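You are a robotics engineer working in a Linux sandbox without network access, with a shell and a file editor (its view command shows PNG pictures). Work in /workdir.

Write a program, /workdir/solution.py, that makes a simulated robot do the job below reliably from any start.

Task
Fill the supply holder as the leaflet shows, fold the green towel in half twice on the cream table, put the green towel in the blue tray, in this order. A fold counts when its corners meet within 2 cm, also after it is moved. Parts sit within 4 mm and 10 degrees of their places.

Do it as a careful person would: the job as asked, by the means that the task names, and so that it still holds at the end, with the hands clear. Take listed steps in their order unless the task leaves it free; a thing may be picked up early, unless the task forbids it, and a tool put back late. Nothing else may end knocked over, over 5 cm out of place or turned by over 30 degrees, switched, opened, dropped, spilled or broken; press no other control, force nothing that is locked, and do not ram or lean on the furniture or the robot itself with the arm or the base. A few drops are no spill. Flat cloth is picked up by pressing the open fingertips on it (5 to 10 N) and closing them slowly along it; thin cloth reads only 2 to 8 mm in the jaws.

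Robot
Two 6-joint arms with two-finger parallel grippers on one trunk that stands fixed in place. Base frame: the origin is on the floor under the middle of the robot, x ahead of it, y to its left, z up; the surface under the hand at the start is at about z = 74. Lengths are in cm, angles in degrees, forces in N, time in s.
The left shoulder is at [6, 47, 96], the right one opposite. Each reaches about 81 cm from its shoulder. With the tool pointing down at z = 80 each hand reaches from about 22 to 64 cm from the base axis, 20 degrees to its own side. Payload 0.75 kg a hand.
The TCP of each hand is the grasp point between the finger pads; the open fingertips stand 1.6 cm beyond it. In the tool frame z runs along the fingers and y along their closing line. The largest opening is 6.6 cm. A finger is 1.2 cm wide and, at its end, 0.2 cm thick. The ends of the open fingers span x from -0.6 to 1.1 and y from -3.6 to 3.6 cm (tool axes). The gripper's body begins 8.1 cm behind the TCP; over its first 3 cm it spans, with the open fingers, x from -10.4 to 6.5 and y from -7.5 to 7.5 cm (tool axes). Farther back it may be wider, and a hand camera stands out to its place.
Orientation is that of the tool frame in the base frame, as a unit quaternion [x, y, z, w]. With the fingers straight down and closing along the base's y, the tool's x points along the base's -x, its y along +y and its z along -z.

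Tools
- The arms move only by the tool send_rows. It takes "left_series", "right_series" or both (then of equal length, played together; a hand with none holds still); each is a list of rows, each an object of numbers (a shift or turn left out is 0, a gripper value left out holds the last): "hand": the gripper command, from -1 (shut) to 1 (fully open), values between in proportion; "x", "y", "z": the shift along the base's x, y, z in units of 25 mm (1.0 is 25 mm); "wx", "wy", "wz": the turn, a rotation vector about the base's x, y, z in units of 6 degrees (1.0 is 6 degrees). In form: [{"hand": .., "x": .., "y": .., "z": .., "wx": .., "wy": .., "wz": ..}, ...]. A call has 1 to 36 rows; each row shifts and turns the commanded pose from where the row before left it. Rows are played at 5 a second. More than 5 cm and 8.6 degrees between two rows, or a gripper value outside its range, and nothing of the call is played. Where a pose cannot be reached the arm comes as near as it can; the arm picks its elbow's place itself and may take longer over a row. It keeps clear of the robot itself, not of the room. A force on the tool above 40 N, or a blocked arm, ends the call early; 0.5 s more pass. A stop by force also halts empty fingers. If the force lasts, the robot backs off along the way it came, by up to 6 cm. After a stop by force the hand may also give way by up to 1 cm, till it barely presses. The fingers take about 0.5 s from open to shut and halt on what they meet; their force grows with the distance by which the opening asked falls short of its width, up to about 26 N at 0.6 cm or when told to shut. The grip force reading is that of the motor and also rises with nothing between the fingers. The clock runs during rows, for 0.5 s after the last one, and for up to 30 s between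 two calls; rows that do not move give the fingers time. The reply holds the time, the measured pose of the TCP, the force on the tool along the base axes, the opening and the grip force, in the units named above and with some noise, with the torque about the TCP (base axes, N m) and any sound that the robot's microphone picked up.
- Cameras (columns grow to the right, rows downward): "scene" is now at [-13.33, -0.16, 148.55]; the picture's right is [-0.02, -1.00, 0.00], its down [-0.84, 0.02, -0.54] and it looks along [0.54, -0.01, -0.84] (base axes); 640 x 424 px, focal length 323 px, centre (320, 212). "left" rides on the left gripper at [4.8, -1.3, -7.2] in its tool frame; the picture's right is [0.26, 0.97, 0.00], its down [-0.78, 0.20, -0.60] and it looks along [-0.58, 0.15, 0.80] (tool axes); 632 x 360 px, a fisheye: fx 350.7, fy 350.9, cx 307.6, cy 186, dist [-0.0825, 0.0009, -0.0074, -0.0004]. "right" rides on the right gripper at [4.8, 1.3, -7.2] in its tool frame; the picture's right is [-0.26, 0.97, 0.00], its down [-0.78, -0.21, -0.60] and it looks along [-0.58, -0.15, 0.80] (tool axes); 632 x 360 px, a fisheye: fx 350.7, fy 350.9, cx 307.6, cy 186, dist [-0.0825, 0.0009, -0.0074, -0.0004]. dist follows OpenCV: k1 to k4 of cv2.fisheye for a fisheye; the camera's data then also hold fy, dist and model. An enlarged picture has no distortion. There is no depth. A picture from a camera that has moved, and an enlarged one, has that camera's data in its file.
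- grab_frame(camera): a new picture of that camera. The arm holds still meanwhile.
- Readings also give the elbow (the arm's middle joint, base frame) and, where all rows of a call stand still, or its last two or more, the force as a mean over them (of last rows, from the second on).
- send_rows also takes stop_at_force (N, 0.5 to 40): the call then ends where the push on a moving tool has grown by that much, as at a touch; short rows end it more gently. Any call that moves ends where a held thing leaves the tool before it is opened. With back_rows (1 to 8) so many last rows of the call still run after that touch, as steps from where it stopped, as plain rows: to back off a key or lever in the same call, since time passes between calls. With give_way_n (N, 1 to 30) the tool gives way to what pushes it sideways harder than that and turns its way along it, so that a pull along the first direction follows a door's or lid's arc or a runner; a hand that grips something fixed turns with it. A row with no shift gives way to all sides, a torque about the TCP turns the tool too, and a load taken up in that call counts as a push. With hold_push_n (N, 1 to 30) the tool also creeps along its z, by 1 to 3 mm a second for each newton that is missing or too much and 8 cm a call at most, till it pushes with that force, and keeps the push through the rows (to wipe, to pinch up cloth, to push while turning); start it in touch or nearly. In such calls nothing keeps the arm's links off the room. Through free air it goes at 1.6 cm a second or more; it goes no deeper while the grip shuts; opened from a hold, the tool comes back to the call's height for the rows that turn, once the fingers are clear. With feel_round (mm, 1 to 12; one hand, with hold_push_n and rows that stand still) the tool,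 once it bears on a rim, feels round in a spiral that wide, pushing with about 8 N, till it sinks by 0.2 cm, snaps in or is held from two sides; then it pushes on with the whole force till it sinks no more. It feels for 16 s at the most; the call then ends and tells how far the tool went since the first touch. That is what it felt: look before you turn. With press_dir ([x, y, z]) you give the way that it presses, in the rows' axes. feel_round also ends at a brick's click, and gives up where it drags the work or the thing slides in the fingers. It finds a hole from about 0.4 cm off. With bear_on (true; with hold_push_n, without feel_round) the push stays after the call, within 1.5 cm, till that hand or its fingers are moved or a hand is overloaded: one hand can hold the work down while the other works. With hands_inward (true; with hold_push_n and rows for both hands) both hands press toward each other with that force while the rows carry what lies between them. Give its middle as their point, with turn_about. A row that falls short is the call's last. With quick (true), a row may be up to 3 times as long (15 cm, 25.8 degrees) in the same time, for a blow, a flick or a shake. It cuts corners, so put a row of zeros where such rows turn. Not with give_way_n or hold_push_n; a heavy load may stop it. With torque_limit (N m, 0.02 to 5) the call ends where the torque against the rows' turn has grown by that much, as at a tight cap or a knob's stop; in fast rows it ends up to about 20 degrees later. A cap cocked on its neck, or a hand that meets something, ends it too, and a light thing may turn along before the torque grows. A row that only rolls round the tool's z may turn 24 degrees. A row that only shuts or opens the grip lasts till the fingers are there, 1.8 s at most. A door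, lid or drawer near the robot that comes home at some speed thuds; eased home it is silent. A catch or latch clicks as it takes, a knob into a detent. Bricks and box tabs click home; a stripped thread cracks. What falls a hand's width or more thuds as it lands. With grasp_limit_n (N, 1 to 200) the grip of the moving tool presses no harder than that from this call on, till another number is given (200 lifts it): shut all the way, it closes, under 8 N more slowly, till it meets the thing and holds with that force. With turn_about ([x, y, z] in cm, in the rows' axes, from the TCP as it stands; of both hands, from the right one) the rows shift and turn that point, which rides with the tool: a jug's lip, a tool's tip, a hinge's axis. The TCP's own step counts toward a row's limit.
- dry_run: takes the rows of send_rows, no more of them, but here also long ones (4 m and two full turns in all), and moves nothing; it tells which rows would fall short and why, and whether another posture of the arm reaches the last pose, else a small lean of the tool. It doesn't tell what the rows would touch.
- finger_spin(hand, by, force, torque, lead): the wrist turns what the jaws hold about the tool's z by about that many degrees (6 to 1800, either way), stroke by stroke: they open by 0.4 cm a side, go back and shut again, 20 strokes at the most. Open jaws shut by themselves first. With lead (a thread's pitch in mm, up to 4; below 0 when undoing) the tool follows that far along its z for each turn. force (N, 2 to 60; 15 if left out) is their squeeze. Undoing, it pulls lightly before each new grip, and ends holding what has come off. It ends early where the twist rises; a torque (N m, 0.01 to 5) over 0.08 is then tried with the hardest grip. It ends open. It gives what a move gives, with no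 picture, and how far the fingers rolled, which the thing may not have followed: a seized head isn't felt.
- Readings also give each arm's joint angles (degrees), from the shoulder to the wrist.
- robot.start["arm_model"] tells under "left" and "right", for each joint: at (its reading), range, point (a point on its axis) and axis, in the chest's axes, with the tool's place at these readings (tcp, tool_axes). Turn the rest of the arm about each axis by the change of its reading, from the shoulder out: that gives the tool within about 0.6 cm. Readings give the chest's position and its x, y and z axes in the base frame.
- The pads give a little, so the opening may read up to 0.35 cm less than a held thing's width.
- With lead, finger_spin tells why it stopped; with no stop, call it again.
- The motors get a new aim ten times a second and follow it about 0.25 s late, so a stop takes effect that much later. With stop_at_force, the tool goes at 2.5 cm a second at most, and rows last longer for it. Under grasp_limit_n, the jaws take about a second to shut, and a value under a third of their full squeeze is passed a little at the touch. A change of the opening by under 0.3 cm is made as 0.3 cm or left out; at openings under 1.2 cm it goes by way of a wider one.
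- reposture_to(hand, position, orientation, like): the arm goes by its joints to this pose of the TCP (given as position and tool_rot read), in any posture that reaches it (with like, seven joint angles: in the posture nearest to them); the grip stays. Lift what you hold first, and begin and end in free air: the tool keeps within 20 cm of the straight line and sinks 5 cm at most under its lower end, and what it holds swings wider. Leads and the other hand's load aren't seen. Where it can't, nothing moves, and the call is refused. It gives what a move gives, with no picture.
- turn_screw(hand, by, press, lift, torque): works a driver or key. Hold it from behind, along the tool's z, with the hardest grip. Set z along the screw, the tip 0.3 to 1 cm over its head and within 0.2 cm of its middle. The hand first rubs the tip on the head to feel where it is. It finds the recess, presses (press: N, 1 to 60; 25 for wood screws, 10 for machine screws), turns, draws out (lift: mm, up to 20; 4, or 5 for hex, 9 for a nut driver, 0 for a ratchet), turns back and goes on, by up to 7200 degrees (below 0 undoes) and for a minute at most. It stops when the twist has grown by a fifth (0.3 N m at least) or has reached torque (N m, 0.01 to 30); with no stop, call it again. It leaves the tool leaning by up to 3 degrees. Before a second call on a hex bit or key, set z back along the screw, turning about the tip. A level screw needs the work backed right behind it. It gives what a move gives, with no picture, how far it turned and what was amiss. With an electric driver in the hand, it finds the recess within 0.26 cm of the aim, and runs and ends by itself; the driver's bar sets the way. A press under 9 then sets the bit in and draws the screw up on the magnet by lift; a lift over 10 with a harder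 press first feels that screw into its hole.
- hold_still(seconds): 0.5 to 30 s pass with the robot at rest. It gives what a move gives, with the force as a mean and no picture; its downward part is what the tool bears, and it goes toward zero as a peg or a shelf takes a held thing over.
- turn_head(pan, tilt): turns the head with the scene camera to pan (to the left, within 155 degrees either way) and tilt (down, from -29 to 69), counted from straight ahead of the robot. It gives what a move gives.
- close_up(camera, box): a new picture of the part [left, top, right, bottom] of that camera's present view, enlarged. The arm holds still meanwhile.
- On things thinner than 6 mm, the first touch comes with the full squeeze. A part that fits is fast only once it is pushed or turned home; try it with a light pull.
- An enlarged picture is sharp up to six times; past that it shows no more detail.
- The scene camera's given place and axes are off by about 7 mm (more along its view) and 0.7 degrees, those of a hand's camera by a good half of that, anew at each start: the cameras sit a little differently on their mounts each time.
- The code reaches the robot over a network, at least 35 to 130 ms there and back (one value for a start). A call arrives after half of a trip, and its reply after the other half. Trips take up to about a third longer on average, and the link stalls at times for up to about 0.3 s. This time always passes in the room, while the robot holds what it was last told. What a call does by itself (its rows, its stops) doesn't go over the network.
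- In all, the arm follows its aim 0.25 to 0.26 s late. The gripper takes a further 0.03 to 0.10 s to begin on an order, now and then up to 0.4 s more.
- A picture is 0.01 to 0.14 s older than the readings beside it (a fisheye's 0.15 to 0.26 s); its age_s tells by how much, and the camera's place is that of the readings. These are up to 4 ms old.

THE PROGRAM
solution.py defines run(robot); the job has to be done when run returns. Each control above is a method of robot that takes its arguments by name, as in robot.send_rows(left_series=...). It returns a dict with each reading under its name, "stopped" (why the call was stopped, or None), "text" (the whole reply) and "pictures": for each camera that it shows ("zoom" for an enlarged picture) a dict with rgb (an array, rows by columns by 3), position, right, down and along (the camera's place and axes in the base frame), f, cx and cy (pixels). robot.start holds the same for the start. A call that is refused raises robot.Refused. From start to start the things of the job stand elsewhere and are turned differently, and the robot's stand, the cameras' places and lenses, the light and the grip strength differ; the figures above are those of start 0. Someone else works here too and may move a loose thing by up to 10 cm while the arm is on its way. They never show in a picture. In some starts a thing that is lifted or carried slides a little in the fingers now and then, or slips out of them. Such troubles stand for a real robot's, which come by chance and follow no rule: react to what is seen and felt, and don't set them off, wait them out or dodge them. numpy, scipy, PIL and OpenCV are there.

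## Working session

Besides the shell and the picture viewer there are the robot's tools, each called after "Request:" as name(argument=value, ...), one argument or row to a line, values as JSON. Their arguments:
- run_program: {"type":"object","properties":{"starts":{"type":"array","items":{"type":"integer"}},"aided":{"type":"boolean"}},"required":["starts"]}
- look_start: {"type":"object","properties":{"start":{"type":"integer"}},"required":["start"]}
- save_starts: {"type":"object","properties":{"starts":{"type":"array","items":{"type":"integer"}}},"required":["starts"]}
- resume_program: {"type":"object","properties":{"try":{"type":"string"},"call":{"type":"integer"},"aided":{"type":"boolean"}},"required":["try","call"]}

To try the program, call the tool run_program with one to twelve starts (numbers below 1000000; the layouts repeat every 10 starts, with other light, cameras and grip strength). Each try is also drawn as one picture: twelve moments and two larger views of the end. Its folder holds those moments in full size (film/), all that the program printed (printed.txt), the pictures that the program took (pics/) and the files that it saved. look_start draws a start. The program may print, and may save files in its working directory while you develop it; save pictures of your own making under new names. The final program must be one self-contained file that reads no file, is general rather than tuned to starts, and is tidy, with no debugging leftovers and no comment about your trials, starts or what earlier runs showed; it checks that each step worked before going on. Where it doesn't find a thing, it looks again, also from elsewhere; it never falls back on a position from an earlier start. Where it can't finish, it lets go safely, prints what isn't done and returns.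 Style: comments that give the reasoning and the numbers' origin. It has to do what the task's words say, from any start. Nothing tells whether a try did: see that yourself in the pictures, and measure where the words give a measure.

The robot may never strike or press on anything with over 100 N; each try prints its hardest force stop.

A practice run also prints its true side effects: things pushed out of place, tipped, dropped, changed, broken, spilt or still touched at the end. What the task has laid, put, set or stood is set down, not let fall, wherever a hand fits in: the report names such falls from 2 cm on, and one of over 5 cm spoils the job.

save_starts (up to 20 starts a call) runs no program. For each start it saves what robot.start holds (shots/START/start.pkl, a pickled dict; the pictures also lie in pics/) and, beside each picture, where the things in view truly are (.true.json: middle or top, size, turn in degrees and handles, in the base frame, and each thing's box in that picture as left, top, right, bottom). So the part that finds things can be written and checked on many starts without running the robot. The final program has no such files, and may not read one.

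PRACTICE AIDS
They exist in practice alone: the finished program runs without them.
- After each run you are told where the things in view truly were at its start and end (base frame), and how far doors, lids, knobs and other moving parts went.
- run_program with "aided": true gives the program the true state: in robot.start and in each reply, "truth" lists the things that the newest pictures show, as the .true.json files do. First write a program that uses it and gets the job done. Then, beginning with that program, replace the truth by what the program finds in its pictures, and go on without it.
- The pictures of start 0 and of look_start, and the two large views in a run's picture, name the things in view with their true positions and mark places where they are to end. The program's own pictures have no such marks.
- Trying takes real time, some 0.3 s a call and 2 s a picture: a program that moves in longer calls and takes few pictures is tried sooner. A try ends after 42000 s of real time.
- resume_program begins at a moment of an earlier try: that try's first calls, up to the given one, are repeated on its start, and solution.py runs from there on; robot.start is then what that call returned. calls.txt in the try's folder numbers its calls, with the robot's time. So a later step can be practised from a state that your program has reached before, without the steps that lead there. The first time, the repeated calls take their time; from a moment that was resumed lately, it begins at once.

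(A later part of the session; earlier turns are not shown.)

```bash
cd /workdir && cat src/60_cloth.py
```

```text
# ---------------------------------------------------------------- folding the towel

AHEAD, LEFT = np.eye(3)[:2]
LAYER = 0.1                                          # thickness of the pressed cloth
PRESS = dict(hold_push_n=16, press_dir=[0, 0, -1])   # the task text asks for 5 to 10 N on flat cloth


def tips(xy, height, axes):
    """The pose that has the middle of the fingertips this high over the table."""
    return at(xy, TABLE + height) - TIP * axes[:, 2], axes


class Folder:
    """Folds the towel and takes it to the tray.

    The cloth is stiff and slippery: held by its corners it curls. So the first fold is made by lifting the
    towel along the crease, and the second by carrying one end of the taut strip over to the other.
    """

    def __init__(self, rig, edge):
        self.rig, self.edge = rig, edge
        self.arms = (rig.left, rig.right)
        self.near = max(edge + 2.0, 32.0)   # the folded towel's near side: close to the robot, for its reach

    def reachable(self, arm, xy, height, axes):
        """The fingertips' pose, with the hand leaning back towards the robot as far as the reach asks."""
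        for lean in range(0, 31, 2):
            pose = tips(xy, height, rot([0, -lean, 0]) @ axes)
            if arm.reaches(*pose):
                break
        return pose

    def carry(self, paths, speed=12):
        """Move with cloth in the fingers. A move stops when the cloth settles flatter in them, so go on from there."""
        for _ in range(4):
            arm, poses = next(iter(paths.items()))
            points = [arm.pose()[0]] + [pos for pos, _ in poses]
            stopped = self.rig.move(paths, speed)
            here = arm.pose()[0]
            log('  carried',[(a.pose()[0]-p[-1][0],a.width) for a,p in paths.items()],stopped and stopped[:50])
            if not stopped and norm(here - points[-1]) < 2.5:
                return
            leg = np.argmin([norm(here - a) + norm(b - here) - norm(b - a) for a, b in zip(points, points[1:])])
            leg = min(leg + (not stopped), len(poses) - 1)   # no stop: that pose was out of reach
            paths = {arm: poses[leg:] for arm, poses in paths.items()}

    def touch_down(self, goals, opening):
        """Set the open fingertips of one or both hands down at these (point, tool axes) and keep them pressed."""
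        def over(height):
            return {arm: [tips(point, height, axes)] for arm, (point, axes) in goals.items()}

        self.rig.move(over(5), 17, opening)
        self.rig.move(over(2.2), 8)
        self.rig.move(over(1.1), 5)
        still = {f"{arm.side}_series": [{}] * 6 for arm in goals}
        self.rig.call("send_rows", **still, bear_on=True, **PRESS)
        # Half a degree of tilt leaves one finger in the air; giving way to the torque brings both to bear.
        self.rig.call("send_rows", **still, bear_on=True, give_way_n=3, **PRESS)
        log('  level',[(tipof(a)-at(g[0],TABLE),rotvec(a.pose()[1]@g[1].T),a.reading('force'),a.reading('ft_torque')) for a,g in goals.items()])

    def close(self, arms, opening, steps=np.zeros((11, 6))):
        """Shut the pressed fingers slowly, while the hand makes these steps (turn, shift)."""
        rows = [{"hand": hand_value(w), **row(step)} for w, step in zip(np.linspace(opening, 0, 12)[1:], steps)]
        if self.rig.call("send_rows", **{f"{arm.side}_series": rows + [{}] for arm in arms}, grasp_limit_n=200, **PRESS)["stopped"]:
            self.rig.call("send_rows", **{f"{arm.side}_series": [{"hand": -1}] for arm in arms})
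        log('  shut',[(tipof(a),a.width,rotvec(a.pose()[1]@DOWN.T)) for a in arms])

    def sweep(self, edge, inward, axes, opening, layers, shove=0.0):
        """Gather all layers at an edge: the outer finger slides on the bare table and pushes them against the
        inner one, which stands still on them. Pinched from above, only the top layer would come."""
        arm, across = self.rig.right, np.cross(inward, UP)
        gaps = np.linspace(opening, 0, 12)
        tilts = np.minimum(np.degrees(np.arctan2(layers * LAYER, gaps)), 8)
        axes = rot(across * tilts[0]) @ axes
        self.touch_down({arm: (edge + inward * (opening / 2 - 0.7), axes)}, opening)
        turns = np.diff(tilts)[:, None] * across
        shifts = (opening / 22 + shove / 3 * (np.arange(11) < 3))[:, None] * inward
        self.close([arm], opening, np.hstack([turns, shifts + np.cross(np.radians(turns), UP * TIP)]))

    def look(self, low, high):
        box = block(at(low, TABLE), at(high, TABLE + 3))
        return Towel(self.rig.zoom(box), box)

    def calibrate(self, towel):
        """Learn the right arm's error over the flat towel, in the postures in which it will grasp it."""
        arm, x = self.rig.right, max(self.near + 6, towel.middle[0] - 8)
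        for station in (((towel.middle[0] - 10, -12), 14, DOWN), ((x, -3), 9, DOWN), ((x, -15), 9, DOWN)):
            pose = self.reachable(arm, *station)
            arm.go((pose[0] + 5 * UP, pose[1]), pose, speed=17, opening=6.6)
            sight_towel(arm, towel)

    def pinch(self, towel, pitch):
        corners = towel.corners
        ends = (corners[0] + corners[3]) / 2, (corners[1] + corners[2]) / 2
        along = unit(ends[0] - ends[1])
        goals = {}
        for arm, end in zip(self.arms, ends):
            point = end - arm.sign * 3 * along - 0.0 * np.cross(along, UP)
            goals[arm] = point, rot(along * pitch) @ tool(heading(along) - 90 - arm.sign * 90)
        self.rig.move({arm: [tips(point, 14, axes), tips(point, 7, axes)] for arm, (point, axes) in goals.items()}, 17, 6.0)
        for arm in self.arms:
            sight_towel(arm, towel)
        c0=np.array(truth(self.rig,'green towel')['own_corners'])
        self.touch_down(goals, 6.0)
        self.close(self.arms, 6.0)
        cs(self.rig,towel.middle); log('PINCH',pitch,(np.array(truth(self.rig,'green towel')['own_corners'])-c0)[[0,3,1,2],0])
        return goals

    def first_fold(self, towel):
        """Pinch the towel on its long middle line near both ends, lift it till the halves hang together,
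        and lay them down away from the robot."""
        goals = self.pinch(towel, 0.5)
        if min(arm.width for arm in self.arms) < 0.15:
            raise Trouble("the towel was not caught")
        half = norm(self.arms[0].pose()[0] - self.arms[1].pose()[0]) / 2 + 0.1

        def over(arm, x, z, lean):   # x from the crease's place
            return self.reachable(arm, (self.near + 14 + x, arm.sign * half), z, rot([0, lean, 0]) @ tool(-arm.sign * 90))

        lay = [(-21, 17, 0), (-21, 14.5, 0), (-12.3, 10.3, 6), (-7.3, 5, 12)]
        self.carry({arm: [tips(point, 6, axes), tips(point, 17, axes)] + [over(arm, *p) for p in lay]
                    for arm, (point, axes) in goals.items()})
        self.carry({arm: [over(arm, -3.3, 2.5, 14), over(arm, -1.3, 1.8, 14)] for arm in self.arms})
        self.rig.call("send_rows", **{f"{arm.side}_series": [{"hand": hand_value(2.5)}, {}] for arm in self.arms})
        self.rig.move({arm: [over(arm, 2.7, 2.5, 10), over(arm, 2.7, 10, 0)] for arm in self.arms}, 14)
        self.rig.move({arm: [([32, arm.sign * 38, 98], DOWN)] for arm in self.arms}, 17)

    def second_fold(self):
        """Take the strip's right end, draw it up till the left end lies in the middle, and carry it over to that."""
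        arm = self.rig.right
        strip = self.look((self.near - 4, -26), (self.near + 20, 26))
        log('FOLD1',fold_err(self.rig),cs(self.rig)); log('  seen',strip.corners[:,:2].ravel()); keept(strip)
        ahead, left = strip.axes.T[:2]
        end = strip.edge(strip.corners[1] + 6.7 * ahead, -left)
        x = end[0]
        back = next((b for b in range(0, 30, 5) if arm.reaches(*tips((x, -3.5), 3, rot([-30, 0, 0]) @ tool(0, b)))), 30)
        self.sweep(end, left, tool(heading(ahead), back), 5.5, 2)

        def over(xy, z, lean=0):   # the hand leans to the left
            poses = [tips(xy, z, rot([-less, 0, 0]) @ tool(0, back)) for less in range(lean, lean - 20, -2)]
            return next((pose for pose in poses if arm.reaches(*pose)), poses[-1])

        self.carry({arm: [over((x, -19), 7, -10), over((x, -25), 13, -20), over((x, -29), 17, -15)]})
        tail = self.look((x - 11, -4), (x + 11, 10))
        log('dragged',back,cs(self.rig)); log('  seen',tail.corners[:,:2].ravel()); keept(tail)
        end = tail.edge(tail.corners[0] + 6.7 * AHEAD, LEFT)
        self.carry({arm: [over(end - 19.3 * LEFT, 17), over(end - 12.3 * LEFT, 11, 10), over(end - 7 * LEFT, 5.5, 25)]})
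        self.carry({arm: [over(end - 3.2 * LEFT, 2.8, 30)]})
        arm.grip(6.0, rows=3)
        tcp, axes = arm.pose()
        arm.go((tcp - 2 * axes[:, 2] + 6 * UP, axes), (tcp + 12 * UP, tool(0, back)), speed=12)
        arm.go(([32, -38, 98], DOWN), speed=17)
        return end

    def transfer(self, end, tray):
        """Lift the folded towel by its open end and lay it into the tray, drawing it towards the robot."""
        arm = self.rig.right
        pack = self.look(end[:2] - [11, 26], end[:2] + [12, 6])
        log('FOLD2',cs(self.rig)); log('  seen',pack.corners[:,:2].ravel()); keept(pack)
        ahead, left = pack.axes.T[:2]
        end = pack.edge(pack.corners[0] + 4.5 * ahead, left)
        back = next((b for b in range(0, 30, 3) if arm.reaches(*tips(end - 2.5 * left, 5, rot([-8, -b, 0]) @ DOWN))), 30)
        self.sweep(end, -left, tool(heading(ahead), back), 6.5, 5, shove=2.0)
        start = arm.pose()[0]

        def pose(xy, z, yaw, lean):
            return self.reachable(arm, xy, z, rot([0, 0, yaw]) @ rot([lean, 0, 0]).T @ tool(0, back))

        way, side = tray.axes.T[:2]
        lay = [(9.5, 22, 15), (9, 17, 20), (4.8, 11.5, 30), (0.3, 7, 35), (-4.5, 3.5, 40)]
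        lay = [pose(tray.pos + x * way - 1.5 * side, z, heading(way) + 90, lean) for x, z, lean in lay]
        self.carry({arm: [pose(start, 7, 0, 0), pose(start - 5 * LEFT, 22, 0, 0)]})
        snap(self.rig,'hanging',tipof(arm)-10*UP)
        self.carry({arm: [pose((start + lay[0][0]) / 2, 24, 45, 10)] + lay[:2]})
        self.carry({arm: lay[2:]})
        snap(self.rig,'laid',tray.pos)
        arm.grip(6.0, rows=3)
        tcp, axes = arm.pose()
        arm.go((tcp - 4 * axes[:, 2] + 3 * UP, axes), (tcp - 6 * axes[:, 2] + 12 * UP, axes), speed=15)
        arm.go(([25, -50, 105], tool(90)), speed=17)
        snap(self.rig,'END',tray.pos)
```

```bash
cd /workdir && cat src/10_geometry.py src/20_robot.py
```

```text
import copy
import itertools

import cv2
import numpy as np
from scipy.optimize import least_squares, linear_sum_assignment
from scipy.spatial.transform import Rotation

TABLE = 74.0                       # height of the table top (task text)
UP = np.array([0.0, 0.0, 1.0])
DOWN = np.diag([-1.0, 1.0, -1.0])  # fingers straight down, closing along y
TIP = 1.6                          # open fingertips beyond the TCP (task text)


class Trouble(Exception):
    """A step did not work and cannot be mended."""


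class Setback(Exception):
    """An attempt did not work; the hand is empty and free to try again."""


# ---------------------------------------------------------------- geometry

def rot(degrees):
    """Rotation matrix of a rotation vector in degrees."""
    return Rotation.from_rotvec(np.asarray(degrees, float), degrees=True).as_matrix()


def rotvec(matrix):
    return Rotation.from_matrix(matrix).as_rotvec(degrees=True)


def unit(v):
    v = np.asarray(v, float)
    return v / (np.linalg.norm(v, axis=-1, keepdims=True) + 1e-12)


def norm(v):
    return np.linalg.norm(v, axis=-1)


def heading(v):
    return np.degrees(np.arctan2(v[1], v[0]))


def at(xy, z):
    """The point(s) xy at height z."""
    xy = np.asarray(xy, float)[..., :2]
    return np.concatenate([xy, np.full(xy.shape[:-1] + (1,), float(z))], axis=-1)


def sample(image, uv, outside=0):
    """Bilinear look-up of an image at an array of pixel places."""
    flat = np.nan_to_num(np.asarray(uv, np.float32).reshape(-1, 2), nan=-9).clip(-9, 30000)
    rows = np.pad(flat, ((0, -len(flat) % 1024), (0, 0))).reshape(-1, 1024, 2)  # remap limits its width
    out = cv2.remap(image, rows, None, cv2.INTER_LINEAR, borderValue=(outside,) * 3)
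    return out.reshape((-1,) + image.shape[2:])[:len(flat)].reshape(np.shape(uv)[:-1] + image.shape[2:])


def blur(image, sigma):
    return cv2.GaussianBlur(image.astype(np.float32), (0, 0), sigma)


def disc(radius):
    size = 2 * int(round(radius)) + 1
    return cv2.getStructuringElement(cv2.MORPH_ELLIPSE, (size, size))


class View:
    """A picture with its camera (pinhole or fisheye)."""

    def __init__(self, picture):
        self.rgb = np.ascontiguousarray(picture["rgb"], np.uint8)
        self.pos = np.array(picture["position"], float)
        u, _, vt = np.linalg.svd(np.column_stack([picture[k] for k in ("right", "down", "along")]))
        self.axes = u @ vt
        self.focal = np.array([picture["f"], picture.get("fy", picture["f"])], float)
        self.centre = np.array([picture["cx"], picture["cy"]], float)
        self.size = np.array(self.rgb.shape[1::-1])
        self.dist = np.array(picture["dist"], float) if picture.get("model") == "fisheye" else None
        self.maps = {}  # colour maps, made when first needed

    def _bend(self, angle):
        return angle * (1 + sum(k * angle ** (2 * i + 2) for i, k in enumerate(self.dist)))

    def project(self, points):
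        c = (np.asarray(points, float) - self.pos) @ self.axes
        if self.dist is None:
            return self.centre + self.focal * c[..., :2] / np.maximum(c[..., 2:], 1e-3)
        r = norm(c[..., :2])[..., None] + 1e-9
        angle = np.minimum(np.arctan2(r, c[..., 2:]), 1.3)  # the lens model folds back beyond this
        return self.centre + self.focal * c[..., :2] * self._bend(angle) / r

    def rays(self, uv):
        m = (np.asarray(uv, float) - self.centre) / self.focal
        if self.dist is None:
            return unit(at(m, 1)) @ self.axes.T
        r = norm(m)[..., None] + 1e-9
        angles = np.linspace(0, 1.3, 400)
        angle = np.interp(r, self._bend(angles), angles)
        return np.concatenate([m / r * np.sin(angle), np.cos(angle)], axis=-1) @ self.axes.T

    def on_plane(self, uv, z):
        """Where the pixels' rays meet the level plane at height z."""
        d = self.rays(uv)
        return self.pos + d * (z - self.pos[2]) / np.minimum(d[..., 2:], -1e-3)

    def inside(self, uv, margin=0):
        return np.all((uv >= margin) & (uv <= self.size - 1 - margin), axis=-1)

    def moved(self, change, pivot):
        """This view with its camera turned about pivot (change[:3], degrees) and shifted (change[3:])."""
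        view, turn = copy.copy(self), rot(change[:3])
        view.axes = turn @ self.axes
        view.pos = pivot + turn @ (self.pos - pivot) + change[3:]
        return view


class Plan:
    """A square grid over a level rectangle, for looking at the table straight from above."""

    def __init__(self, low, high, cell, z):
        self.low, self.cell, self.z = np.array(low, float)[:2], cell, z
        self.shape = tuple(np.ceil((np.array(high)[:2] - self.low) / cell).astype(int))[::-1]
        self.points = self.place(np.dstack(np.meshgrid(np.arange(self.shape[1]), np.arange(self.shape[0]))))

    def place(self, ij):
        return at(self.low + np.asarray(ij) * self.cell, self.z)

    def index(self, points):
        return (np.asarray(points)[..., :2] - self.low) / self.cell

    def draw(self, view, image):
        return sample(image, view.project(self.points))

# ---------------------------------------------------------------- arms

def finger_rings(opening):
    """Cross-sections of both fingers from tip to root, in tool axes, four corners each (measured in side views)."""
    sections = [(1.7, -0.5, 0.75, 0.0, 0.25), (0.85, -0.75, 0.95, 0.0, 0.5), (0.0, -1.0, 1.1, 0.0, 0.8),
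                (-1.0, -1.35, 1.3, 0.05, 1.2), (-2.0, -1.7, 1.5, 0.1, 1.6), (-3.0, -2.15, 1.8, 0.15, 2.0),
                (-4.0, -2.6, 2.1, 0.2, 2.3), (-5.5, -3.1, 2.8, 0.3, 2.7)]   # z, x from, x to, inner and outer face
    return np.array([[[[x, side * (opening / 2 + y), z] for x in (x0, x1) for y in (inner, outer)]
                      for z, x0, x1, inner, outer in sections] for side in (-1, 1)])


def hand_points(opening):
    """Points on the outside of the hand, in tool axes: fingers, their rail, and the cameras on both sides."""
    rings = finger_rings(opening)
    boxes = [([-2, -7.6, -9.8], [2, 7.6, -7.3]), ([2, -2.3, -9.4], [6.4, 2.3, -7.0]), ([-12, -2.3, -13.8], [-7, 2.3, -9.4])]
    solid = [np.stack(np.meshgrid(*(np.linspace(a, b, int((b - a) / 1.5) + 2) for a, b in zip(*box))), -1) for box in boxes]
    return np.vstack([p.reshape(-1, 3) for p in [rings, (rings[:, :, 1] + rings[:, :, 3]) / 2] + solid])


def tool(yaw=0.0, lean=0.0):
    """Tool axes: fingers down, the hand leaning back towards the robot by lean, all turned about the vertical by yaw."""
    return rot([0, 0, yaw]) @ rot([0, -lean, 0]) @ DOWN


class Arm:
    """One arm: its kinematics and what has been learned of the error of its readings.

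    'True' poses are in the frame of the scene camera, in which everything is located.
    """

    JOINTS = [0, 1, 3, 4, 5, 6]    # the third of the seven listed joints is locked
    REACH = 59.3                   # shoulder to wrist: 60.6 when stretched, less a margin
    WRIST = 20.0                   # wrist to TCP (arm model)
    # Degrees that each joint's command has to go back before friction lets the joint follow. Measured by
    # reversing them, and taken a little low so as not to overshoot; the shoulder's holds at 50 cm of reach.
    PLAY = np.array([0.35, 1.3, 0.9, 0.2, 0.1, 0.0])

    def __init__(self, rig, side):
        self.rig, self.side = rig, side
        self.sign = 1 if side == "left" else -1
        self.model = rig.state["arm_model"][side]
        self.chest = np.array(rig.state["chest position"], float)
        self.shoulder = self.chest + self.model["point"][1]
        self.sightings = []        # (read TCP, Jacobian, error as turn and shift)
        self.mount = None          # true less given place of the hand camera, tool axes
        self.lead = np.zeros(6)    # where each joint's command stands in its play, from -1 to 1

    def reading(self, name):
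        return self.rig.state[f"{self.side}_{name}"]

    @property
    def width(self):
        return self.reading("grip_width")

    def read_pose(self):
        return np.array(self.reading("position"), float), Rotation.from_quat(self.reading("tool_rot")).as_matrix()

    def _kinematics(self, angles):
        """TCP, tool axes, and the Jacobian (turn, shift) per degree of each joint."""
        m, turn, shift, axes, points = self.model, np.eye(3), self.chest, [], []
        for j in self.JOINTS:
            axis, point = np.array(m["axis"][j]), np.array(m["point"][j])
            axes.append(turn @ axis)
            points.append(turn @ point + shift)
            step = rot(axis * (angles[j] - m["at"][j]))
            shift, turn = shift + turn @ (point - step @ point), turn @ step
        tcp, axes = turn @ m["tcp"] + shift, np.array(axes)
        jacobian = np.hstack([axes, np.radians(np.cross(axes, tcp - np.array(points)))]).T
        return tcp, turn @ np.array(m["tool_axes"]).T, jacobian

    def _jacobian_at(self, pos, axes):
        angles = np.array(self.reading("joint angles"), float)
        for _ in range(25):
            tcp, tool, jacobian = self._kinematics(angles)
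            miss = np.r_[rotvec(axes @ tool.T), pos - tcp]
            if norm(miss) < 0.3:
                break
            step = np.linalg.solve(jacobian.T @ jacobian + 1e-3 * np.eye(6), jacobian.T @ miss)
            angles[self.JOINTS] += step / max(1, np.abs(step).max() / 20)
        return jacobian

    @staticmethod
    def _covariance(a, b):
        """Prior of the error at two poses: offsets of the joints (the wrist's are the large ones),
        the scene camera's own error, and a part that changes over a hand's length or two."""
        joints = np.diag(np.square([1.0, 1.0, 1.0, 4.0, 2.0, 3.0]))
        common = np.diag(np.square([0.5] * 3 + [1.0] * 3))
        local = np.diag(np.square([0.5] * 3 + [0.35] * 3)) * np.exp(-0.5 * (norm(a[0] - b[0]) / 15) ** 2)
        return a[1] @ joints @ b[1].T + common + local

    def learn(self, pos, axes):
        """Note that the tool is truly at this pose now."""
        read_pos, read_axes = self.read_pose()
        error = np.r_[rotvec(axes @ read_axes.T), pos - read_pos]
        self.sightings = [s for s in self.sightings if norm(s[0] - read_pos) > 2.5]
        self.sightings.append((read_pos, self._jacobian_at(read_pos, read_axes), error))
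        play = np.diag(np.square([0.35] * 3 + [0.15] * 3) .tolist() * len(self.sightings))
        gram = np.block([[self._covariance(a, b) for b in self.sightings] for a in self.sightings])
        self.weights = np.linalg.solve(gram + play, np.concatenate([s[2] for s in self.sightings]))

    def error(self, pos, axes):
        """Expected error (turn, shift) of the readings at a pose: a Gaussian process over the sightings."""
        if not self.sightings:
            return np.zeros(6)
        here = (pos, self._jacobian_at(pos, axes))
        return np.hstack([self._covariance(here, s) for s in self.sightings]) @ self.weights

    def pose(self):
        """Best estimate of the true pose."""
        pos, axes = self.read_pose()
        error = self.error(pos, axes)
        return pos + error[3:], rot(error[:3]) @ axes

    def to_reading(self, pos, axes):
        """What the arm will read when it is truly at this pose."""
        error = np.zeros(6)
        for _ in range(2):
            error = self.error(pos - error[3:], rot(-error[:3]) @ axes)
        return pos - error[3:], rot(-error[:3]) @ axes

    def reaches(self, pos, axes):
        pos, axes = self.to_reading(np.asarray(pos, float), axes)
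        return norm(pos - self.WRIST * axes[:, 2] - self.shoulder) < self.REACH

    def look(self):
        """A hand picture, its camera placed by the best estimate; view.tcp and view.tool are the pose with it."""
        self.rig.call("hold_still", seconds=0.5)  # the picture is up to 0.26 s old: let the arm settle
        return self.view(self.rig.call("grab_frame", camera=self.side)["pictures"][self.side])

    def view(self, picture):
        view, (read_pos, read_axes) = View(picture), self.read_pose()
        if self.mount is not None:
            view.pos = view.pos + read_axes @ self.mount
        view = view.moved(self.error(read_pos, read_axes), read_pos)
        view.tcp, view.tool = self.pose()
        return view

    def correct(self, change):
        """Learn from a picture whose camera had to be moved by change (about the TCP) to fit."""
        pos, axes = self.pose()
        self.learn(pos + change[3:], rot(change[:3]) @ axes)

    def go(self, *poses, **options):
        return self.rig.move({self: poses}, **options)

    def can_go(self, *poses):
        """Whether the robot itself expects to get through these poses."""
        reply = self.rig.robot.dry_run(**{f"{self.side}_series": [row(leg) for leg in self.legs(poses)]})
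        return not reply.get(f"{self.side} hand would fall short")

    def legs(self, poses):
        """The (turn, shift) from each of these true poses to the next, beginning where the tool is."""
        read = [self.read_pose()] + [self.to_reading(np.asarray(p, float), r) for p, r in poses]
        return [np.r_[rotvec(b[1] @ a[1].T), b[0] - a[0]] for a, b in zip(read, read[1:])]

    def rows(self, steps):
        """Rows for these steps (turn, shift), with the play added for each joint that reverses."""
        angles, rows = np.array(self.reading("joint angles"), float), []
        for step in steps:
            tcp, _, jacobian = self._kinematics(angles)
            turns = np.linalg.solve(jacobian.T @ jacobian + 1e-5 * np.eye(6), jacobian.T @ step).clip(-20, 20)
            angles[self.JOINTS] += turns
            cross = np.clip(self.lead + np.clip(turns / 0.08, -1, 1), -1, 1) - self.lead
            self.lead += cross
            play = self.PLAY * [1, norm((tcp - self.shoulder)[:2]) / 50, 1, 1, 1, 1]
            rows.append(row(step + jacobian @ (cross * play / 2)))
        return rows

    def nudge(self, point, shift, down=0.0):
        """Shift a point of the tool (tool axes) sideways by a few millimetres while the tool sinks by down.

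        The shift is left to the wrist, whose play is the smallest: half a centimetre tilts the tool by under
        two degrees, and shoulder and elbow need not reverse. A small roll to and fro keeps the wrist from sticking.
        """
        axes = self.pose()[1]
        wrist = self._kinematics(np.array(self.reading("joint angles"), float))[2][:, 3:5]
        moves = wrist[3:] + np.radians(np.cross(wrist[:3].T, axes @ point)).T
        step = wrist @ np.linalg.lstsq(moves[:2], shift[:2], rcond=0.1)[0].clip(-3, 3) - np.r_[0, 0, 0, UP * down]
        roll = np.r_[2 * self.read_pose()[1][:, 2], 0, 0, 0]
        return self.send(self.rows([step / 2 + roll, step / 2 - roll]))["stopped"]

    def send(self, rows, **options):
        return self.rig.call("send_rows", **{f"{self.side}_series": rows}, **options)

    def grip(self, width, rows=3, **options):
        return self.send([{"hand": hand_value(width)}] + [{}] * (rows - 1), **options)


def hand_value(width):
    """Gripper command for an opening in cm."""
    return float(np.clip(width / 3.3 - 1, -1, 1))


def row(step):
    """A row of send_rows from a turn in degrees and a shift in cm."""
    return dict(zip(("wx", "wy", "wz", "x", "y", "z"), (np.asarray(step, float) / np.repeat([6, 2.5], 3)).tolist()))


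SCENE_PIVOT = np.array([50.0, 0.0, TABLE])


class Rig:
    """The robot with its latest readings."""

    def __init__(self, robot):
        self.robot, self.state = robot, dict(robot.start)
        self.left, self.right = Arm(self, "left"), Arm(self, "right")
        self.frame = None                 # the scene camera's whole view, for aiming its enlargements
        self.scene_error = np.zeros(6)    # its true less its given place: turn about SCENE_PIVOT, shift

    def call(self, name, **arguments):
        reply = getattr(self.robot, name)(**arguments)
        self.state.update(reply)
        return reply

    def move(self, paths, speed=15.0, opening=None, **options):
        """Lead one or both tools through lists of true poses, at speed cm/s. Returns why it stopped, or None."""
        steps = {arm: [] for arm in paths}
        for legs in zip(*(arm.legs(poses) for arm, poses in paths.items())):
            # Five rows a second; 3.4 cm and 6 degrees a row leave room for the play under the rows' limit.
            count = int(np.ceil(max(max(norm(leg[3:]) * 5 / min(speed, 17), norm(leg[:3]) / 6, 2) for leg in legs)))
            for arm, leg in zip(paths, legs):
                steps[arm] += [leg / count] * count
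        series = {arm: arm.rows(steps[arm]) for arm in paths}
        for rows in series.values():
            if opening is not None:
                rows[0]["hand"] = hand_value(opening)
        total = len(next(iter(series.values())))
        for first in range(0, total, 36):
            part = {f"{arm.side}_series": rows[first:first + 36] for arm, rows in series.items()}
            stopped = self.call("send_rows", **part, **options)["stopped"]
            if stopped:
                return stopped
        return None

    def park(self):
        """Both hands up and to the sides, where they hide nothing from the scene camera."""
        self.move({arm: [([25, arm.sign * 50, 108], DOWN)] for arm in (self.left, self.right)}, speed=20)

    def aim_head(self, pan, tilt):
        self.call("turn_head", pan=pan, tilt=tilt)
        self.call("hold_still", seconds=0.5)
        self.frame = View(self.call("grab_frame", camera="scene")["pictures"]["scene"])

    def zoom(self, points, margin=4):
        """An enlarged scene picture that shows these points."""
        frame = self.frame.moved(self.scene_error, SCENE_PIVOT)
        uv = frame.project(np.asarray(points, float).reshape(-1, 3))
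        low = np.clip(uv.min(0) - margin, 0, frame.size - 20)
        high = np.clip(uv.max(0) + margin, low + 19, frame.size - 1)
        reply = self.call("close_up", camera="scene", box=[int(v) for v in np.r_[low, high]])
        return View(reply["pictures"]["zoom"]).moved(self.scene_error, SCENE_PIVOT)
```

```bash
cd /workdir && cat src/15_things.py src/30_calib.py
```

```text
# ---------------------------------------------------------------- shapes of the things

class Solid:
    """A rigid thing with a pose; subclasses give its shape in its own axes."""

    def __init__(self, pos, axes=np.eye(3)):
        self.pos, self.axes = np.array(pos, float), axes

    def local(self, points):
        return (points - self.pos) @ self.axes

    def world(self, points):
        return self.pos + np.asarray(points, float) @ self.axes.T

    def posed(self, pos, axes):
        thing = copy.copy(self)
        thing.pos, thing.axes = np.array(pos, float), axes
        return thing

    def moved(self, change, pivot):
        turn = rot(change[:3])
        return self.posed(pivot + turn @ (self.pos - pivot) + change[3:], turn @ self.axes)

    def levelled(self):
        """The thing flat on the table, with the same heading."""
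        return self.posed(at(self.pos, TABLE), rot([0, 0, heading(self.axes[:, 0])]))

    def distance(self, points):
        """Signed distance of points from the surface (a lower bound off the corners)."""
        return self.gap(self.local(points))


def box_gap(points, low, high):
    return np.maximum(np.subtract(low, points), points - high).max(-1)


def line(a, b, step=0.3):
    """Points along an edge, ends left out, each with the edge's direction."""
    a, b = np.array(a, float), np.array(b, float)
    count = max(int(norm(b - a) / step), 1)
    points = a + (np.arange(count)[:, None] + 0.5) / count * (b - a)
    return np.hstack([points, np.tile(unit(b - a), (count, 1))])


def ring(centre, radius, step=0.25):
    a = np.linspace(0, 2 * np.pi, max(int(2 * np.pi * radius / step), 8), endpoint=False)
    out, along = np.c_[np.cos(a), np.sin(a), 0 * a], np.c_[-np.sin(a), np.cos(a), 0 * a]
    return np.hstack([np.array(centre) + radius * out, along])


def flanks(foot, lower, upper, eye):
    """The two outlines, seen from eye, of an upright cone between the rings lower and upper (height, radius)."""
    (z0, r0), (z1, r1) = lower, upper
    towards = eye - at(foot, 0)
    slope = (r1 - r0) / (z1 - z0)
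    cosine = (r0 + slope * (towards[2] - z0)) / max(norm(towards[:2]), 1e-6)
    if abs(cosine) >= 1:
        return []
    ways = [rot([0, 0, s * np.degrees(np.arccos(cosine))]) @ unit(at(towards, 0)) for s in (-1, 1)]
    return [line(at(foot, z0) + r0 * way, at(foot, z1) + r1 * way, 0.2) for way in ways]


class Part(Solid):
    """A round part, its origin in the middle of its foot. Its profile runs from the foot's rim up and then
    in over the top, as (height, radius, colour of the band that ends there)."""

    def __init__(self, name, colour, profile):
        super().__init__(np.zeros(3))
        self.name, self.colour, self.profile = name, colour, profile
        self.height, self.radius = max(p[0] for p in profile), max(p[1] for p in profile)
        self.top_radius = max(p[1] for p in profile if p[0] == self.height)
        self.bands = [(a[:2], b[:2], b[2]) for a, b in zip(profile, profile[1:])]

    def gap(self, points):
        side = [p for a, b, _ in self.bands if b[0] > a[0] for p in (a, b)]
        z = points[..., 2]
        radius = np.interp(z, [p[0] for p in side], [p[1] for p in side])
        return np.maximum(norm(points[..., :2]) - radius, np.maximum(-z, z - self.height))

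    def edges(self, eye):
        found = [ring([0, 0, z], r) for z, r, _ in self.profile if r > 0]
        return np.vstack(found + [e for a, b, _ in self.bands if b[0] > a[0] for e in flanks([0, 0], a, b, eye)])

    def patches(self):
        """Sample points of the surface with their normals, areas and colours."""
        out = []
        for (z0, r0), (z1, r1), colour in self.bands:
            length = np.hypot(z1 - z0, r1 - r0)
            rings = int(np.ceil(length / 0.9)) if colour else 0
            for t in (np.arange(rings) + 0.5) / max(rings, 1):
                z, r = z0 + t * (z1 - z0), r0 + t * (r1 - r0)
                for way in ring([0, 0, 0], 1, 0.6)[:, :3]:
                    normal = (way * (z1 - z0) - UP * (r1 - r0)) / length
                    out.append((way * r + UP * z, normal, r * length / rings, colour))
        return [np.array(column) for column in zip(*out)]


def spool(colour):
    return Part(f"{colour} spool", colour, [(0, 2.2, None), (3.0, 2.2, colour), (3.0, 1.11, colour),
                                            (3.0, 0.69, "white"), (3.0, 0, None)])


# The supplies in the order of the leaflet's steps; sizes as measured in close pictures.
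PARTS = [spool("red"), spool("black"), spool("green"),
         Part("glue bottle", "orange", [(0, 1.45, None), (1.5, 1.5, None), (3.94, 1.5, "orange"), (4.58, 1.5, None),
                                        (5.37, 0.8, "white"), (6.06, 0.8, "orange"), (7.8, 0.19, "orange"),
                                        (7.8, 0, None)]),
         Part("grease pot", "yellow", [(0, 2.07, None), (2.36, 2.14, "black"), (3.3, 2.15, "yellow"), (3.3, 0, "yellow")]),
         Part("fuse jar", "blue", [(0, 1.71, None), (3.22, 1.78, None), (4.2, 1.8, "blue"), (4.2, 0, "blue")])]


class Holder(Solid):
    """The supply holder, its origin at the middle of its front foot edge and x towards its back: a plate
    with a raised rail of three pockets in front and three pegs behind (measured in close pictures)."""

    WIDTH, DEPTH, FLOOR = 20.93, 12.0, 0.8
    RAIL_DEPTH, RAIL_TOP = 5.8, 1.95
    POCKETS = [(2.92, 7.25, 1.62), (2.92, 0, 1.88), (2.92, -7.25, 2.23)]   # x, y, radius; left to right
    PEGS = [(9.25, 7.25, 0.5), (9.25, 0, 0.5), (9.25, -7.25, 0.5)]
    PEG_TOP, PEG_TAPER = 4.21, 0.6

    def gap(self, points):
        half, z = self.WIDTH / 2, points[..., 2]
        plate = box_gap(points, [0, -half, 0], [self.DEPTH, half, self.FLOOR])
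        rail = box_gap(points, [0, -half, 0], [self.RAIL_DEPTH, half, self.RAIL_TOP])
        for x, y, r in self.POCKETS:
            rail = np.maximum(rail, r - norm(points[..., :2] - [x, y]))
        pegs = [np.maximum(norm(points[..., :2] - [x, y]) - r, z - self.PEG_TOP) for x, y, r in self.PEGS]
        return np.min([plate, rail] + pegs, axis=0)

    def edges(self, eye):
        half, back, rail, floor, top = self.WIDTH / 2, self.DEPTH, self.RAIL_DEPTH, self.FLOOR, self.RAIL_TOP
        found = [line([x, -half, z], [x, half, z]) for x, z in ((0, 0), (0, top), (rail, top), (back, floor))]
        for y in (-half, half):
            found += [line([x0, y, z], [x1, y, z]) for x0, x1, z in ((0, rail, top), (rail, back, floor), (0, back, 0))]
        for x, y, r in self.POCKETS:
            found += [ring([x, y, top], r), ring([x, y, floor], r)]
        for x, y, r in self.PEGS:
            found += flanks([x, y], (floor, r), (self.PEG_TOP - self.PEG_TAPER, r), eye) + [ring([x, y, floor], r)]
        return np.vstack(found)


class Tray(Solid):
    """The blue tray, its origin in the middle of its foot and x along its length."""

    HALF, HEIGHT, WALL, FLOOR = np.array([13.0, 10.0]), 3.5, 0.3, 0.4

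    def gap(self, points):
        hollow = box_gap(points, at(self.WALL - self.HALF, self.FLOOR), at(self.HALF - self.WALL, 99))
        return np.maximum(box_gap(points, at(-self.HALF, 0), at(self.HALF, self.HEIGHT)), -hollow)

    def edges(self, eye):
        corners = self.HALF * [[1, 1], [1, -1], [-1, -1], [-1, 1], [1, 1]]
        return np.vstack([line(at(a, z), at(b, z), 0.5) for a, b in zip(corners, corners[1:]) for z in (0, self.HEIGHT)])


# ---------------------------------------------------------------- seeing

# Hue (degrees), saturation and brightness (table = 1) of each colour, once the picture is balanced on the table.
COLOURS = {"red": ((-25, 10), (0.42, 2), (0.2, 9)), "orange": ((15, 34), (0.6, 2), (0.3, 9)),
           "yellow": ((38, 58), (0.56, 2), (0.4, 9)), "green": ((100, 170), (0.3, 2), (0.12, 9)),
           "blue": ((198, 238), (0.33, 2), (0.15, 9)), "wood": ((17, 38), (0.4, 0.7), (0.25, 1.0)),
           "black": ((-99, 999), (-1, 0.5), (-1, 0.42)), "white": ((-99, 999), (-1, 0.19), (0.6, 9)),
           "cream": ((28, 62), (0.15, 0.37), (0.55, 1.5))}
CREAM, PAPER = np.array([1.0, 0.93, 0.75]), np.array([1.1, 1.05, 0.96])   # table and leaflet in the same light


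def table_colour(view):
    """Exposure and colour cast differ between pictures; the bare table is the commonest pale yellowish tone."""
    uv = np.dstack(np.meshgrid(np.arange(0, view.size[0], 4), np.arange(0, view.size[1], 4)))
    rgb = view.rgb[::4, ::4].astype(np.float32)
    hue, saturation, value = cv2.cvtColor(rgb, cv2.COLOR_RGB2HSV).transpose(2, 0, 1)
    pale = (hue > 25) & (hue < 70) & (saturation > 0.14) & (saturation < 0.42) & (value > 50)
    pale &= view.rays(uv)[..., 2] < -0.6   # flatter rays meet the leaflet or the wall
    if pale.sum() < 60:
        return 160 * CREAM
    return np.median(rgb[pale & (value >= np.percentile(value[pale], 30))], axis=0)


def colour_map(view, name):
    """For each pixel, from 0 to 1, how well it has that colour."""
    if name not in view.maps:
        if "hsv" not in view.maps:
            balanced = blur(view.rgb, 0.7) * (CREAM / view.maps.get("table", table_colour(view)))
            view.maps["hsv"] = cv2.cvtColor(balanced.astype(np.float32), cv2.COLOR_RGB2HSV)
            view.maps["hsv"][..., 0] = (view.maps["hsv"][..., 0] + 60) % 360 - 60
        low, high = np.array(COLOURS[name], np.float32).T
        hsv = view.maps["hsv"]
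        view.maps[name] = np.clip(0.5 + np.minimum(hsv - low, high - hsv) / np.float32([6, 0.1, 0.15]), 0, 1).prod(2)
    return view.maps[name]


def part_scores(view, part, feet, mask=None):
    """How well the picture shows the part, turned as it is now, with its foot at each of the places feet.

    1 is a full match of its colours with none of its main colour round about; mask marks hidden pixels.
    """
    points, normals, areas, colours = part.patches()
    points, normals = feet[:, None] + points @ part.axes.T, normals @ part.axes.T
    weights = areas * np.clip((unit(view.pos - points) * normals).sum(2) - 0.15, 0, None)
    uv = view.project(points)
    whole = weights.sum(1)
    weights = weights * view.inside(uv) * (1 if mask is None else 1 - sample(mask, uv))
    match = np.zeros(weights.shape)
    for colour in set(colours):
        match[:, colours == colour] = sample(colour_map(view, colour), uv[:, colours == colour])
    score = np.ones(len(feet))
    for colour in set(colours):  # each colour has to be there, however small its area; a hidden one tells nothing
        own = colours == colour
        score *= ((weights * match)[:, own].sum(1) + 0.007 * whole) / (weights[:, own].sum(1) + 0.01 * whole)
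    halo = ring([0, 0, part.height], part.top_radius + 0.6, 0.8)[:, :3] @ part.axes.T
    outward, halo = unit(halo - halo.mean(0)), feet[:, None] + halo
    uv = view.project(halo)
    beyond = ((unit(view.pos - halo) * outward).sum(2) < 0) * view.inside(uv) * (1 if mask is None else 1 - sample(mask, uv))
    spill = (sample(colour_map(view, part.colour), uv) * beyond).sum(1) / (beyond.sum(1) + 0.5)
    return score ** (1 / len(set(colours))) * (1 - spill) * (weights.sum(1) > 0.5 * whole)


def best_foot(view, part, feet, mask=None):
    """The best of these places for the part, refined between them, and its score."""
    scores = part_scores(view, part, feet, mask)
    fine = feet[np.argsort(scores)[-6:], None] + at(list(itertools.product(np.arange(-0.3, 0.31, 0.15), repeat=2)), 0)
    scores = part_scores(view, part, fine.reshape(-1, 3), mask)
    return fine.reshape(-1, 3)[scores.argmax()], scores.max()


def edge_offsets(image, uv, normals, reach):
    """How far along its normal the nearest clear step of colour lies from each pixel; NaN where there is none."""
    steps = np.arange(-reach - 1, reach + 1.01, 0.5)
    across = uv[:, None] + steps[:, None] * normals[:, None]
    along = normals[:, None, ::-1] * [1, -1]
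    profile = np.mean([sample(image, across + k * along) for k in (-1.5, 0, 1.5)], axis=0)
    slope, steps = norm(profile[:, 2:] - profile[:, :-2]), steps[1:-1]
    best, rows = np.argmax((slope * np.exp(-0.5 * (steps / reach) ** 2))[:, 1:-1], 1) + 1, np.arange(len(uv))
    a, b, c = (slope[rows, best + k] for k in (-1, 0, 1))
    offsets = steps[best] + 0.25 * np.clip((a - c) / (a - 2 * b + c - 1e-9), -1, 1)
    return np.where((b > 3.5) & (b >= a) & (b >= c), offsets, np.nan)


def seen_edges(view, thing, others=(), mask=None):
    """The thing's edge points that nothing hides in this picture: places, pixels, and the edges' normals there."""
    edges = thing.edges(thing.local(view.pos))
    points, tangents = thing.world(edges[:, :3]), edges[:, 3:] @ thing.axes.T
    uv = view.project(points)
    sight = points[:, None] + unit(view.pos - points)[:, None] * np.geomspace(0.12, 11, 22)[:, None]
    clear = view.inside(uv, 5) & (thing.distance(sight).min(1) > -0.02)
    for other in others:
        clear &= other.distance(sight).min(1) > 0.15
    if mask is not None:
        clear &= sample(mask, uv) == 0
    along = unit(view.project(points + 0.01 * tangents) - uv)
    return points[clear], uv[clear], along[clear, ::-1] * [1, -1]


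def align(view, thing, spread, reaches, pivot=None, start=None, others=(), mask=None):
    """Turn (about pivot) and shift a thing till its edges lie on the picture's.

    spread is how far each of the six may be expected to be off, reaches are the search widths in pixels.
    Returns the change and the share of the visible edge points that found an edge within 1.2 pixels.
    """
    pivot = thing.pos if pivot is None else pivot
    change, share = np.zeros(6) if start is None else np.array(start, float), 0.0
    image, prior = blur(view.rgb, 0.7), np.diag(1 / np.maximum(spread, 1e-3) ** 2)
    for reach in reaches:
        points, uv, normals = seen_edges(view, thing.moved(change, pivot), others, mask)
        if len(points) < 20:
            return change, 0.0
        offsets = edge_offsets(image, uv, normals, reach)
        found = np.isfinite(offsets)
        arms = points - pivot - change[3:]
        moves = [np.cross(np.radians(e), arms) for e in np.eye(3)] + list(np.eye(3))
        slopes = np.column_stack([((view.project(points + 0.01 * m) - uv) * normals).sum(1) * 100 for m in moves])[found]
        step, offsets = np.zeros(6), offsets[found]
        for _ in range(6):  # Cauchy weights; neighbouring points err alike, so each counts for a tenth
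            weights = 0.1 / ((0.2 * reach) ** 2 + (offsets - slopes @ step) ** 2)
            step = np.linalg.solve((slopes.T * weights) @ slopes + prior, (slopes.T * weights) @ offsets - prior @ change)
        change = change + step
        share = np.sum(np.abs(offsets - slopes @ step) < 1.2) / len(points)
    return change, share


def rough_shift(view, thing, span, others=(), mask=None):
    """The level shift, up to span cm, that lays most of the thing's edges on steps in the picture."""
    points, _, normals = seen_edges(view, thing, others, mask)
    shifts = at(list(itertools.product(np.arange(-span, span + 0.01, 0.2), repeat=2)), 0)
    uv, image = view.project(points + shifts[:, None]), blur(view.rgb, 1.5)
    steps = np.minimum(norm(sample(image, uv + 2 * normals) - sample(image, uv - 2 * normals)), 25)
    steps = np.where(view.inside(uv, 4) & (True if mask is None else sample(mask, uv) == 0), steps, 8)
    return np.r_[0, 0, 0, shifts[steps.sum(1).argmax()]]


def blobs(mask, close=0, least=1):
    """Outer contours of a mask's patches, the largest first."""
    mask = cv2.morphologyEx(mask.astype(np.uint8), cv2.MORPH_CLOSE, disc(close))
    contours = cv2.findContours(mask, cv2.RETR_EXTERNAL, cv2.CHAIN_APPROX_NONE)[0]
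    return sorted((c[:, 0] for c in contours if cv2.contourArea(c) >= least), key=lambda c: -cv2.contourArea(c))


def filled(contour, shape):
    return cv2.fillPoly(np.zeros(shape[:2], np.uint8), [np.round(contour).astype(np.int32)], 1)

# ---------------------------------------------------------------- where the hands truly are

def greenness(rgb):
    """How far green exceeds both other colours: about 0.16 on the towel's checks, 0 on table and tray."""
    c = blur(rgb, 0.7)
    return np.clip((c[..., 1] - np.maximum(c[..., 0], c[..., 2])) / (c.sum(2) + 30), 0, 1)


def finger_mask(arm, view, margin=9):
    """The pixels of a hand picture that the fingers or the lens's dark corners may hide."""
    mask = np.zeros(view.rgb.shape[:2], np.uint8)
    for rings in finger_rings(arm.width):
        uv = view.project(view.tcp + rings @ view.tool.T)
        for near, far in zip(uv, uv[1:]):
            cv2.fillConvexPoly(mask, cv2.convexHull(np.vstack([near, far]).astype(np.int32)), 1)
    pixels = np.dstack(np.meshgrid(np.arange(view.size[0]), np.arange(view.size[1])))
    return cv2.dilate(mask | (norm(pixels - view.centre) > 312), disc(margin))


def find_mount(arm, view):
    """Correct the hand camera's place on its mount from where the two black fingertips show. False if they don't."""
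    tips = view.tcp + np.array([[0.6, s * (arm.width / 2 + 0.06), TIP] for s in (-1, 1)]) @ view.tool.T
    value, seen = blur(view.rgb, 1.0).max(2), []
    for tip, side in zip(tips, (-1, 1)):
        expected = view.project(tip)
        inner = view.project(tip + view.tool @ [0.2, side * 0.6, -1.8]).astype(int)  # well inside that finger
        level = np.median(value[inner[1] - 8:inner[1] + 9, inner[0] - 8:inner[0] + 9])
        dark = ((value < 1.4 * level + 20) & (greenness(view.rgb) < 0.05)).astype(np.uint8)
        labels = cv2.connectedComponents(dark & cv2.dilate(cv2.morphologyEx(dark, cv2.MORPH_OPEN, disc(4)), disc(4)))[1]
        pixels = np.argwhere(labels == labels[inner[1], inner[0]])[:, ::-1]
        pixels = pixels[norm(pixels - expected) < 45]
        if labels[inner[1], inner[0]] == 0 or len(pixels) < 100:
            return False
        outward = unit(view.project(tip + view.tool @ [0.1, -side * 0.04, 0]) - expected)
        seen.append(pixels[np.argsort(pixels @ outward)[-3:]].mean(0))
    fit = least_squares(lambda d: (view.project(tips - view.tool @ d) - seen).ravel(), np.zeros(3))
    if np.abs(fit.fun).max() > 3.5 or norm(fit.x) > 1.2:
        return False
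    arm.mount = fit.x
    view.pos = view.pos + view.tool @ fit.x
    return True


def match_towel(view, mask, plan, pattern, span):
    """Move a hand camera till its picture of the flat towel matches pattern (greenness on plan).

    All turns up to span degrees are tried, since the checks repeat. Returns (correlation, change).
    """
    uv = np.dstack(np.meshgrid(np.arange(6, view.size[0] - 6, 4), np.arange(4, view.size[1] - 4, 4))).reshape(-1, 2)
    uv = uv[(mask[uv[:, 1], uv[:, 0]] == 0) & (view.rays(uv)[:, 2] < -0.55)]
    rays, green, tcp = view.rays(uv), greenness(view.rgb), view.tcp

    def standard(values):
        return (values - values.mean(-1, keepdims=True)) / (values.std(-1, keepdims=True) + 1e-6)

    def hits(change, every):
        turn = rot(change[:3])
        origin, d = tcp + turn @ (view.pos - tcp) + change[3:], rays[::every] @ turn.T
        return plan.index(origin + d * (plan.z - origin[2]) / d[:, 2:])

    def refine(change, reference, seen, every):
        def misfit(x):
            return standard(sample(reference, hits(x, every))) - seen

        def slopes(x):  # wide differences: the look-up resolves 1/32 pixel only
            return np.column_stack([(misfit(x + e) - misfit(x - e)) / (2 * e.max())
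                                    for e in np.diag([0.1] * 3 + [0.03] * 3)])
        fit = least_squares(misfit, change, slopes, loss="soft_l1", f_scale=0.5, max_nfev=25, x_scale=[3] * 3 + [1] * 3)
        return 1 - np.mean(fit.fun ** 2) / 2, fit.x

    coarse, seen = blur(pattern, 0.35 / plan.cell), standard(sample(blur(green, 4), uv[::5]))
    shifts = np.array(list(itertools.product(np.arange(-2, 2.1), repeat=2)))
    candidates = []
    for turn in itertools.product(np.arange(-span, span + 0.1, 2), repeat=3):
        scores = standard(sample(coarse, hits(np.r_[turn, 0, 0, 0], 5) + shifts[:, None] / plan.cell)) @ seen
        candidates.append((scores.max(), np.r_[turn, shifts[scores.argmax()], 0]))
    candidates.sort(key=lambda c: -c[0])
    _, best = max((refine(c, coarse, seen, 5) for _, c in candidates[:8]), key=lambda c: c[0])
    return refine(best, blur(pattern, 0.1 / plan.cell), standard(sample(blur(green, 1), uv)), 1)


def sight_towel(arm, towel):
    """Learn the arm's error here from a hand picture of the flat towel. False if the towel doesn't match."""
    view = arm.look()
    if arm.mount is None:
        find_mount(arm, view)
    score, change = match_towel(view, finger_mask(arm, view), towel.plan, towel.pattern, 3 if arm.sightings else 9)
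    if score > 0.8:
        arm.correct(change)
    log('sight',arm.side,score,change,arm.mount)
    return score > 0.8
```

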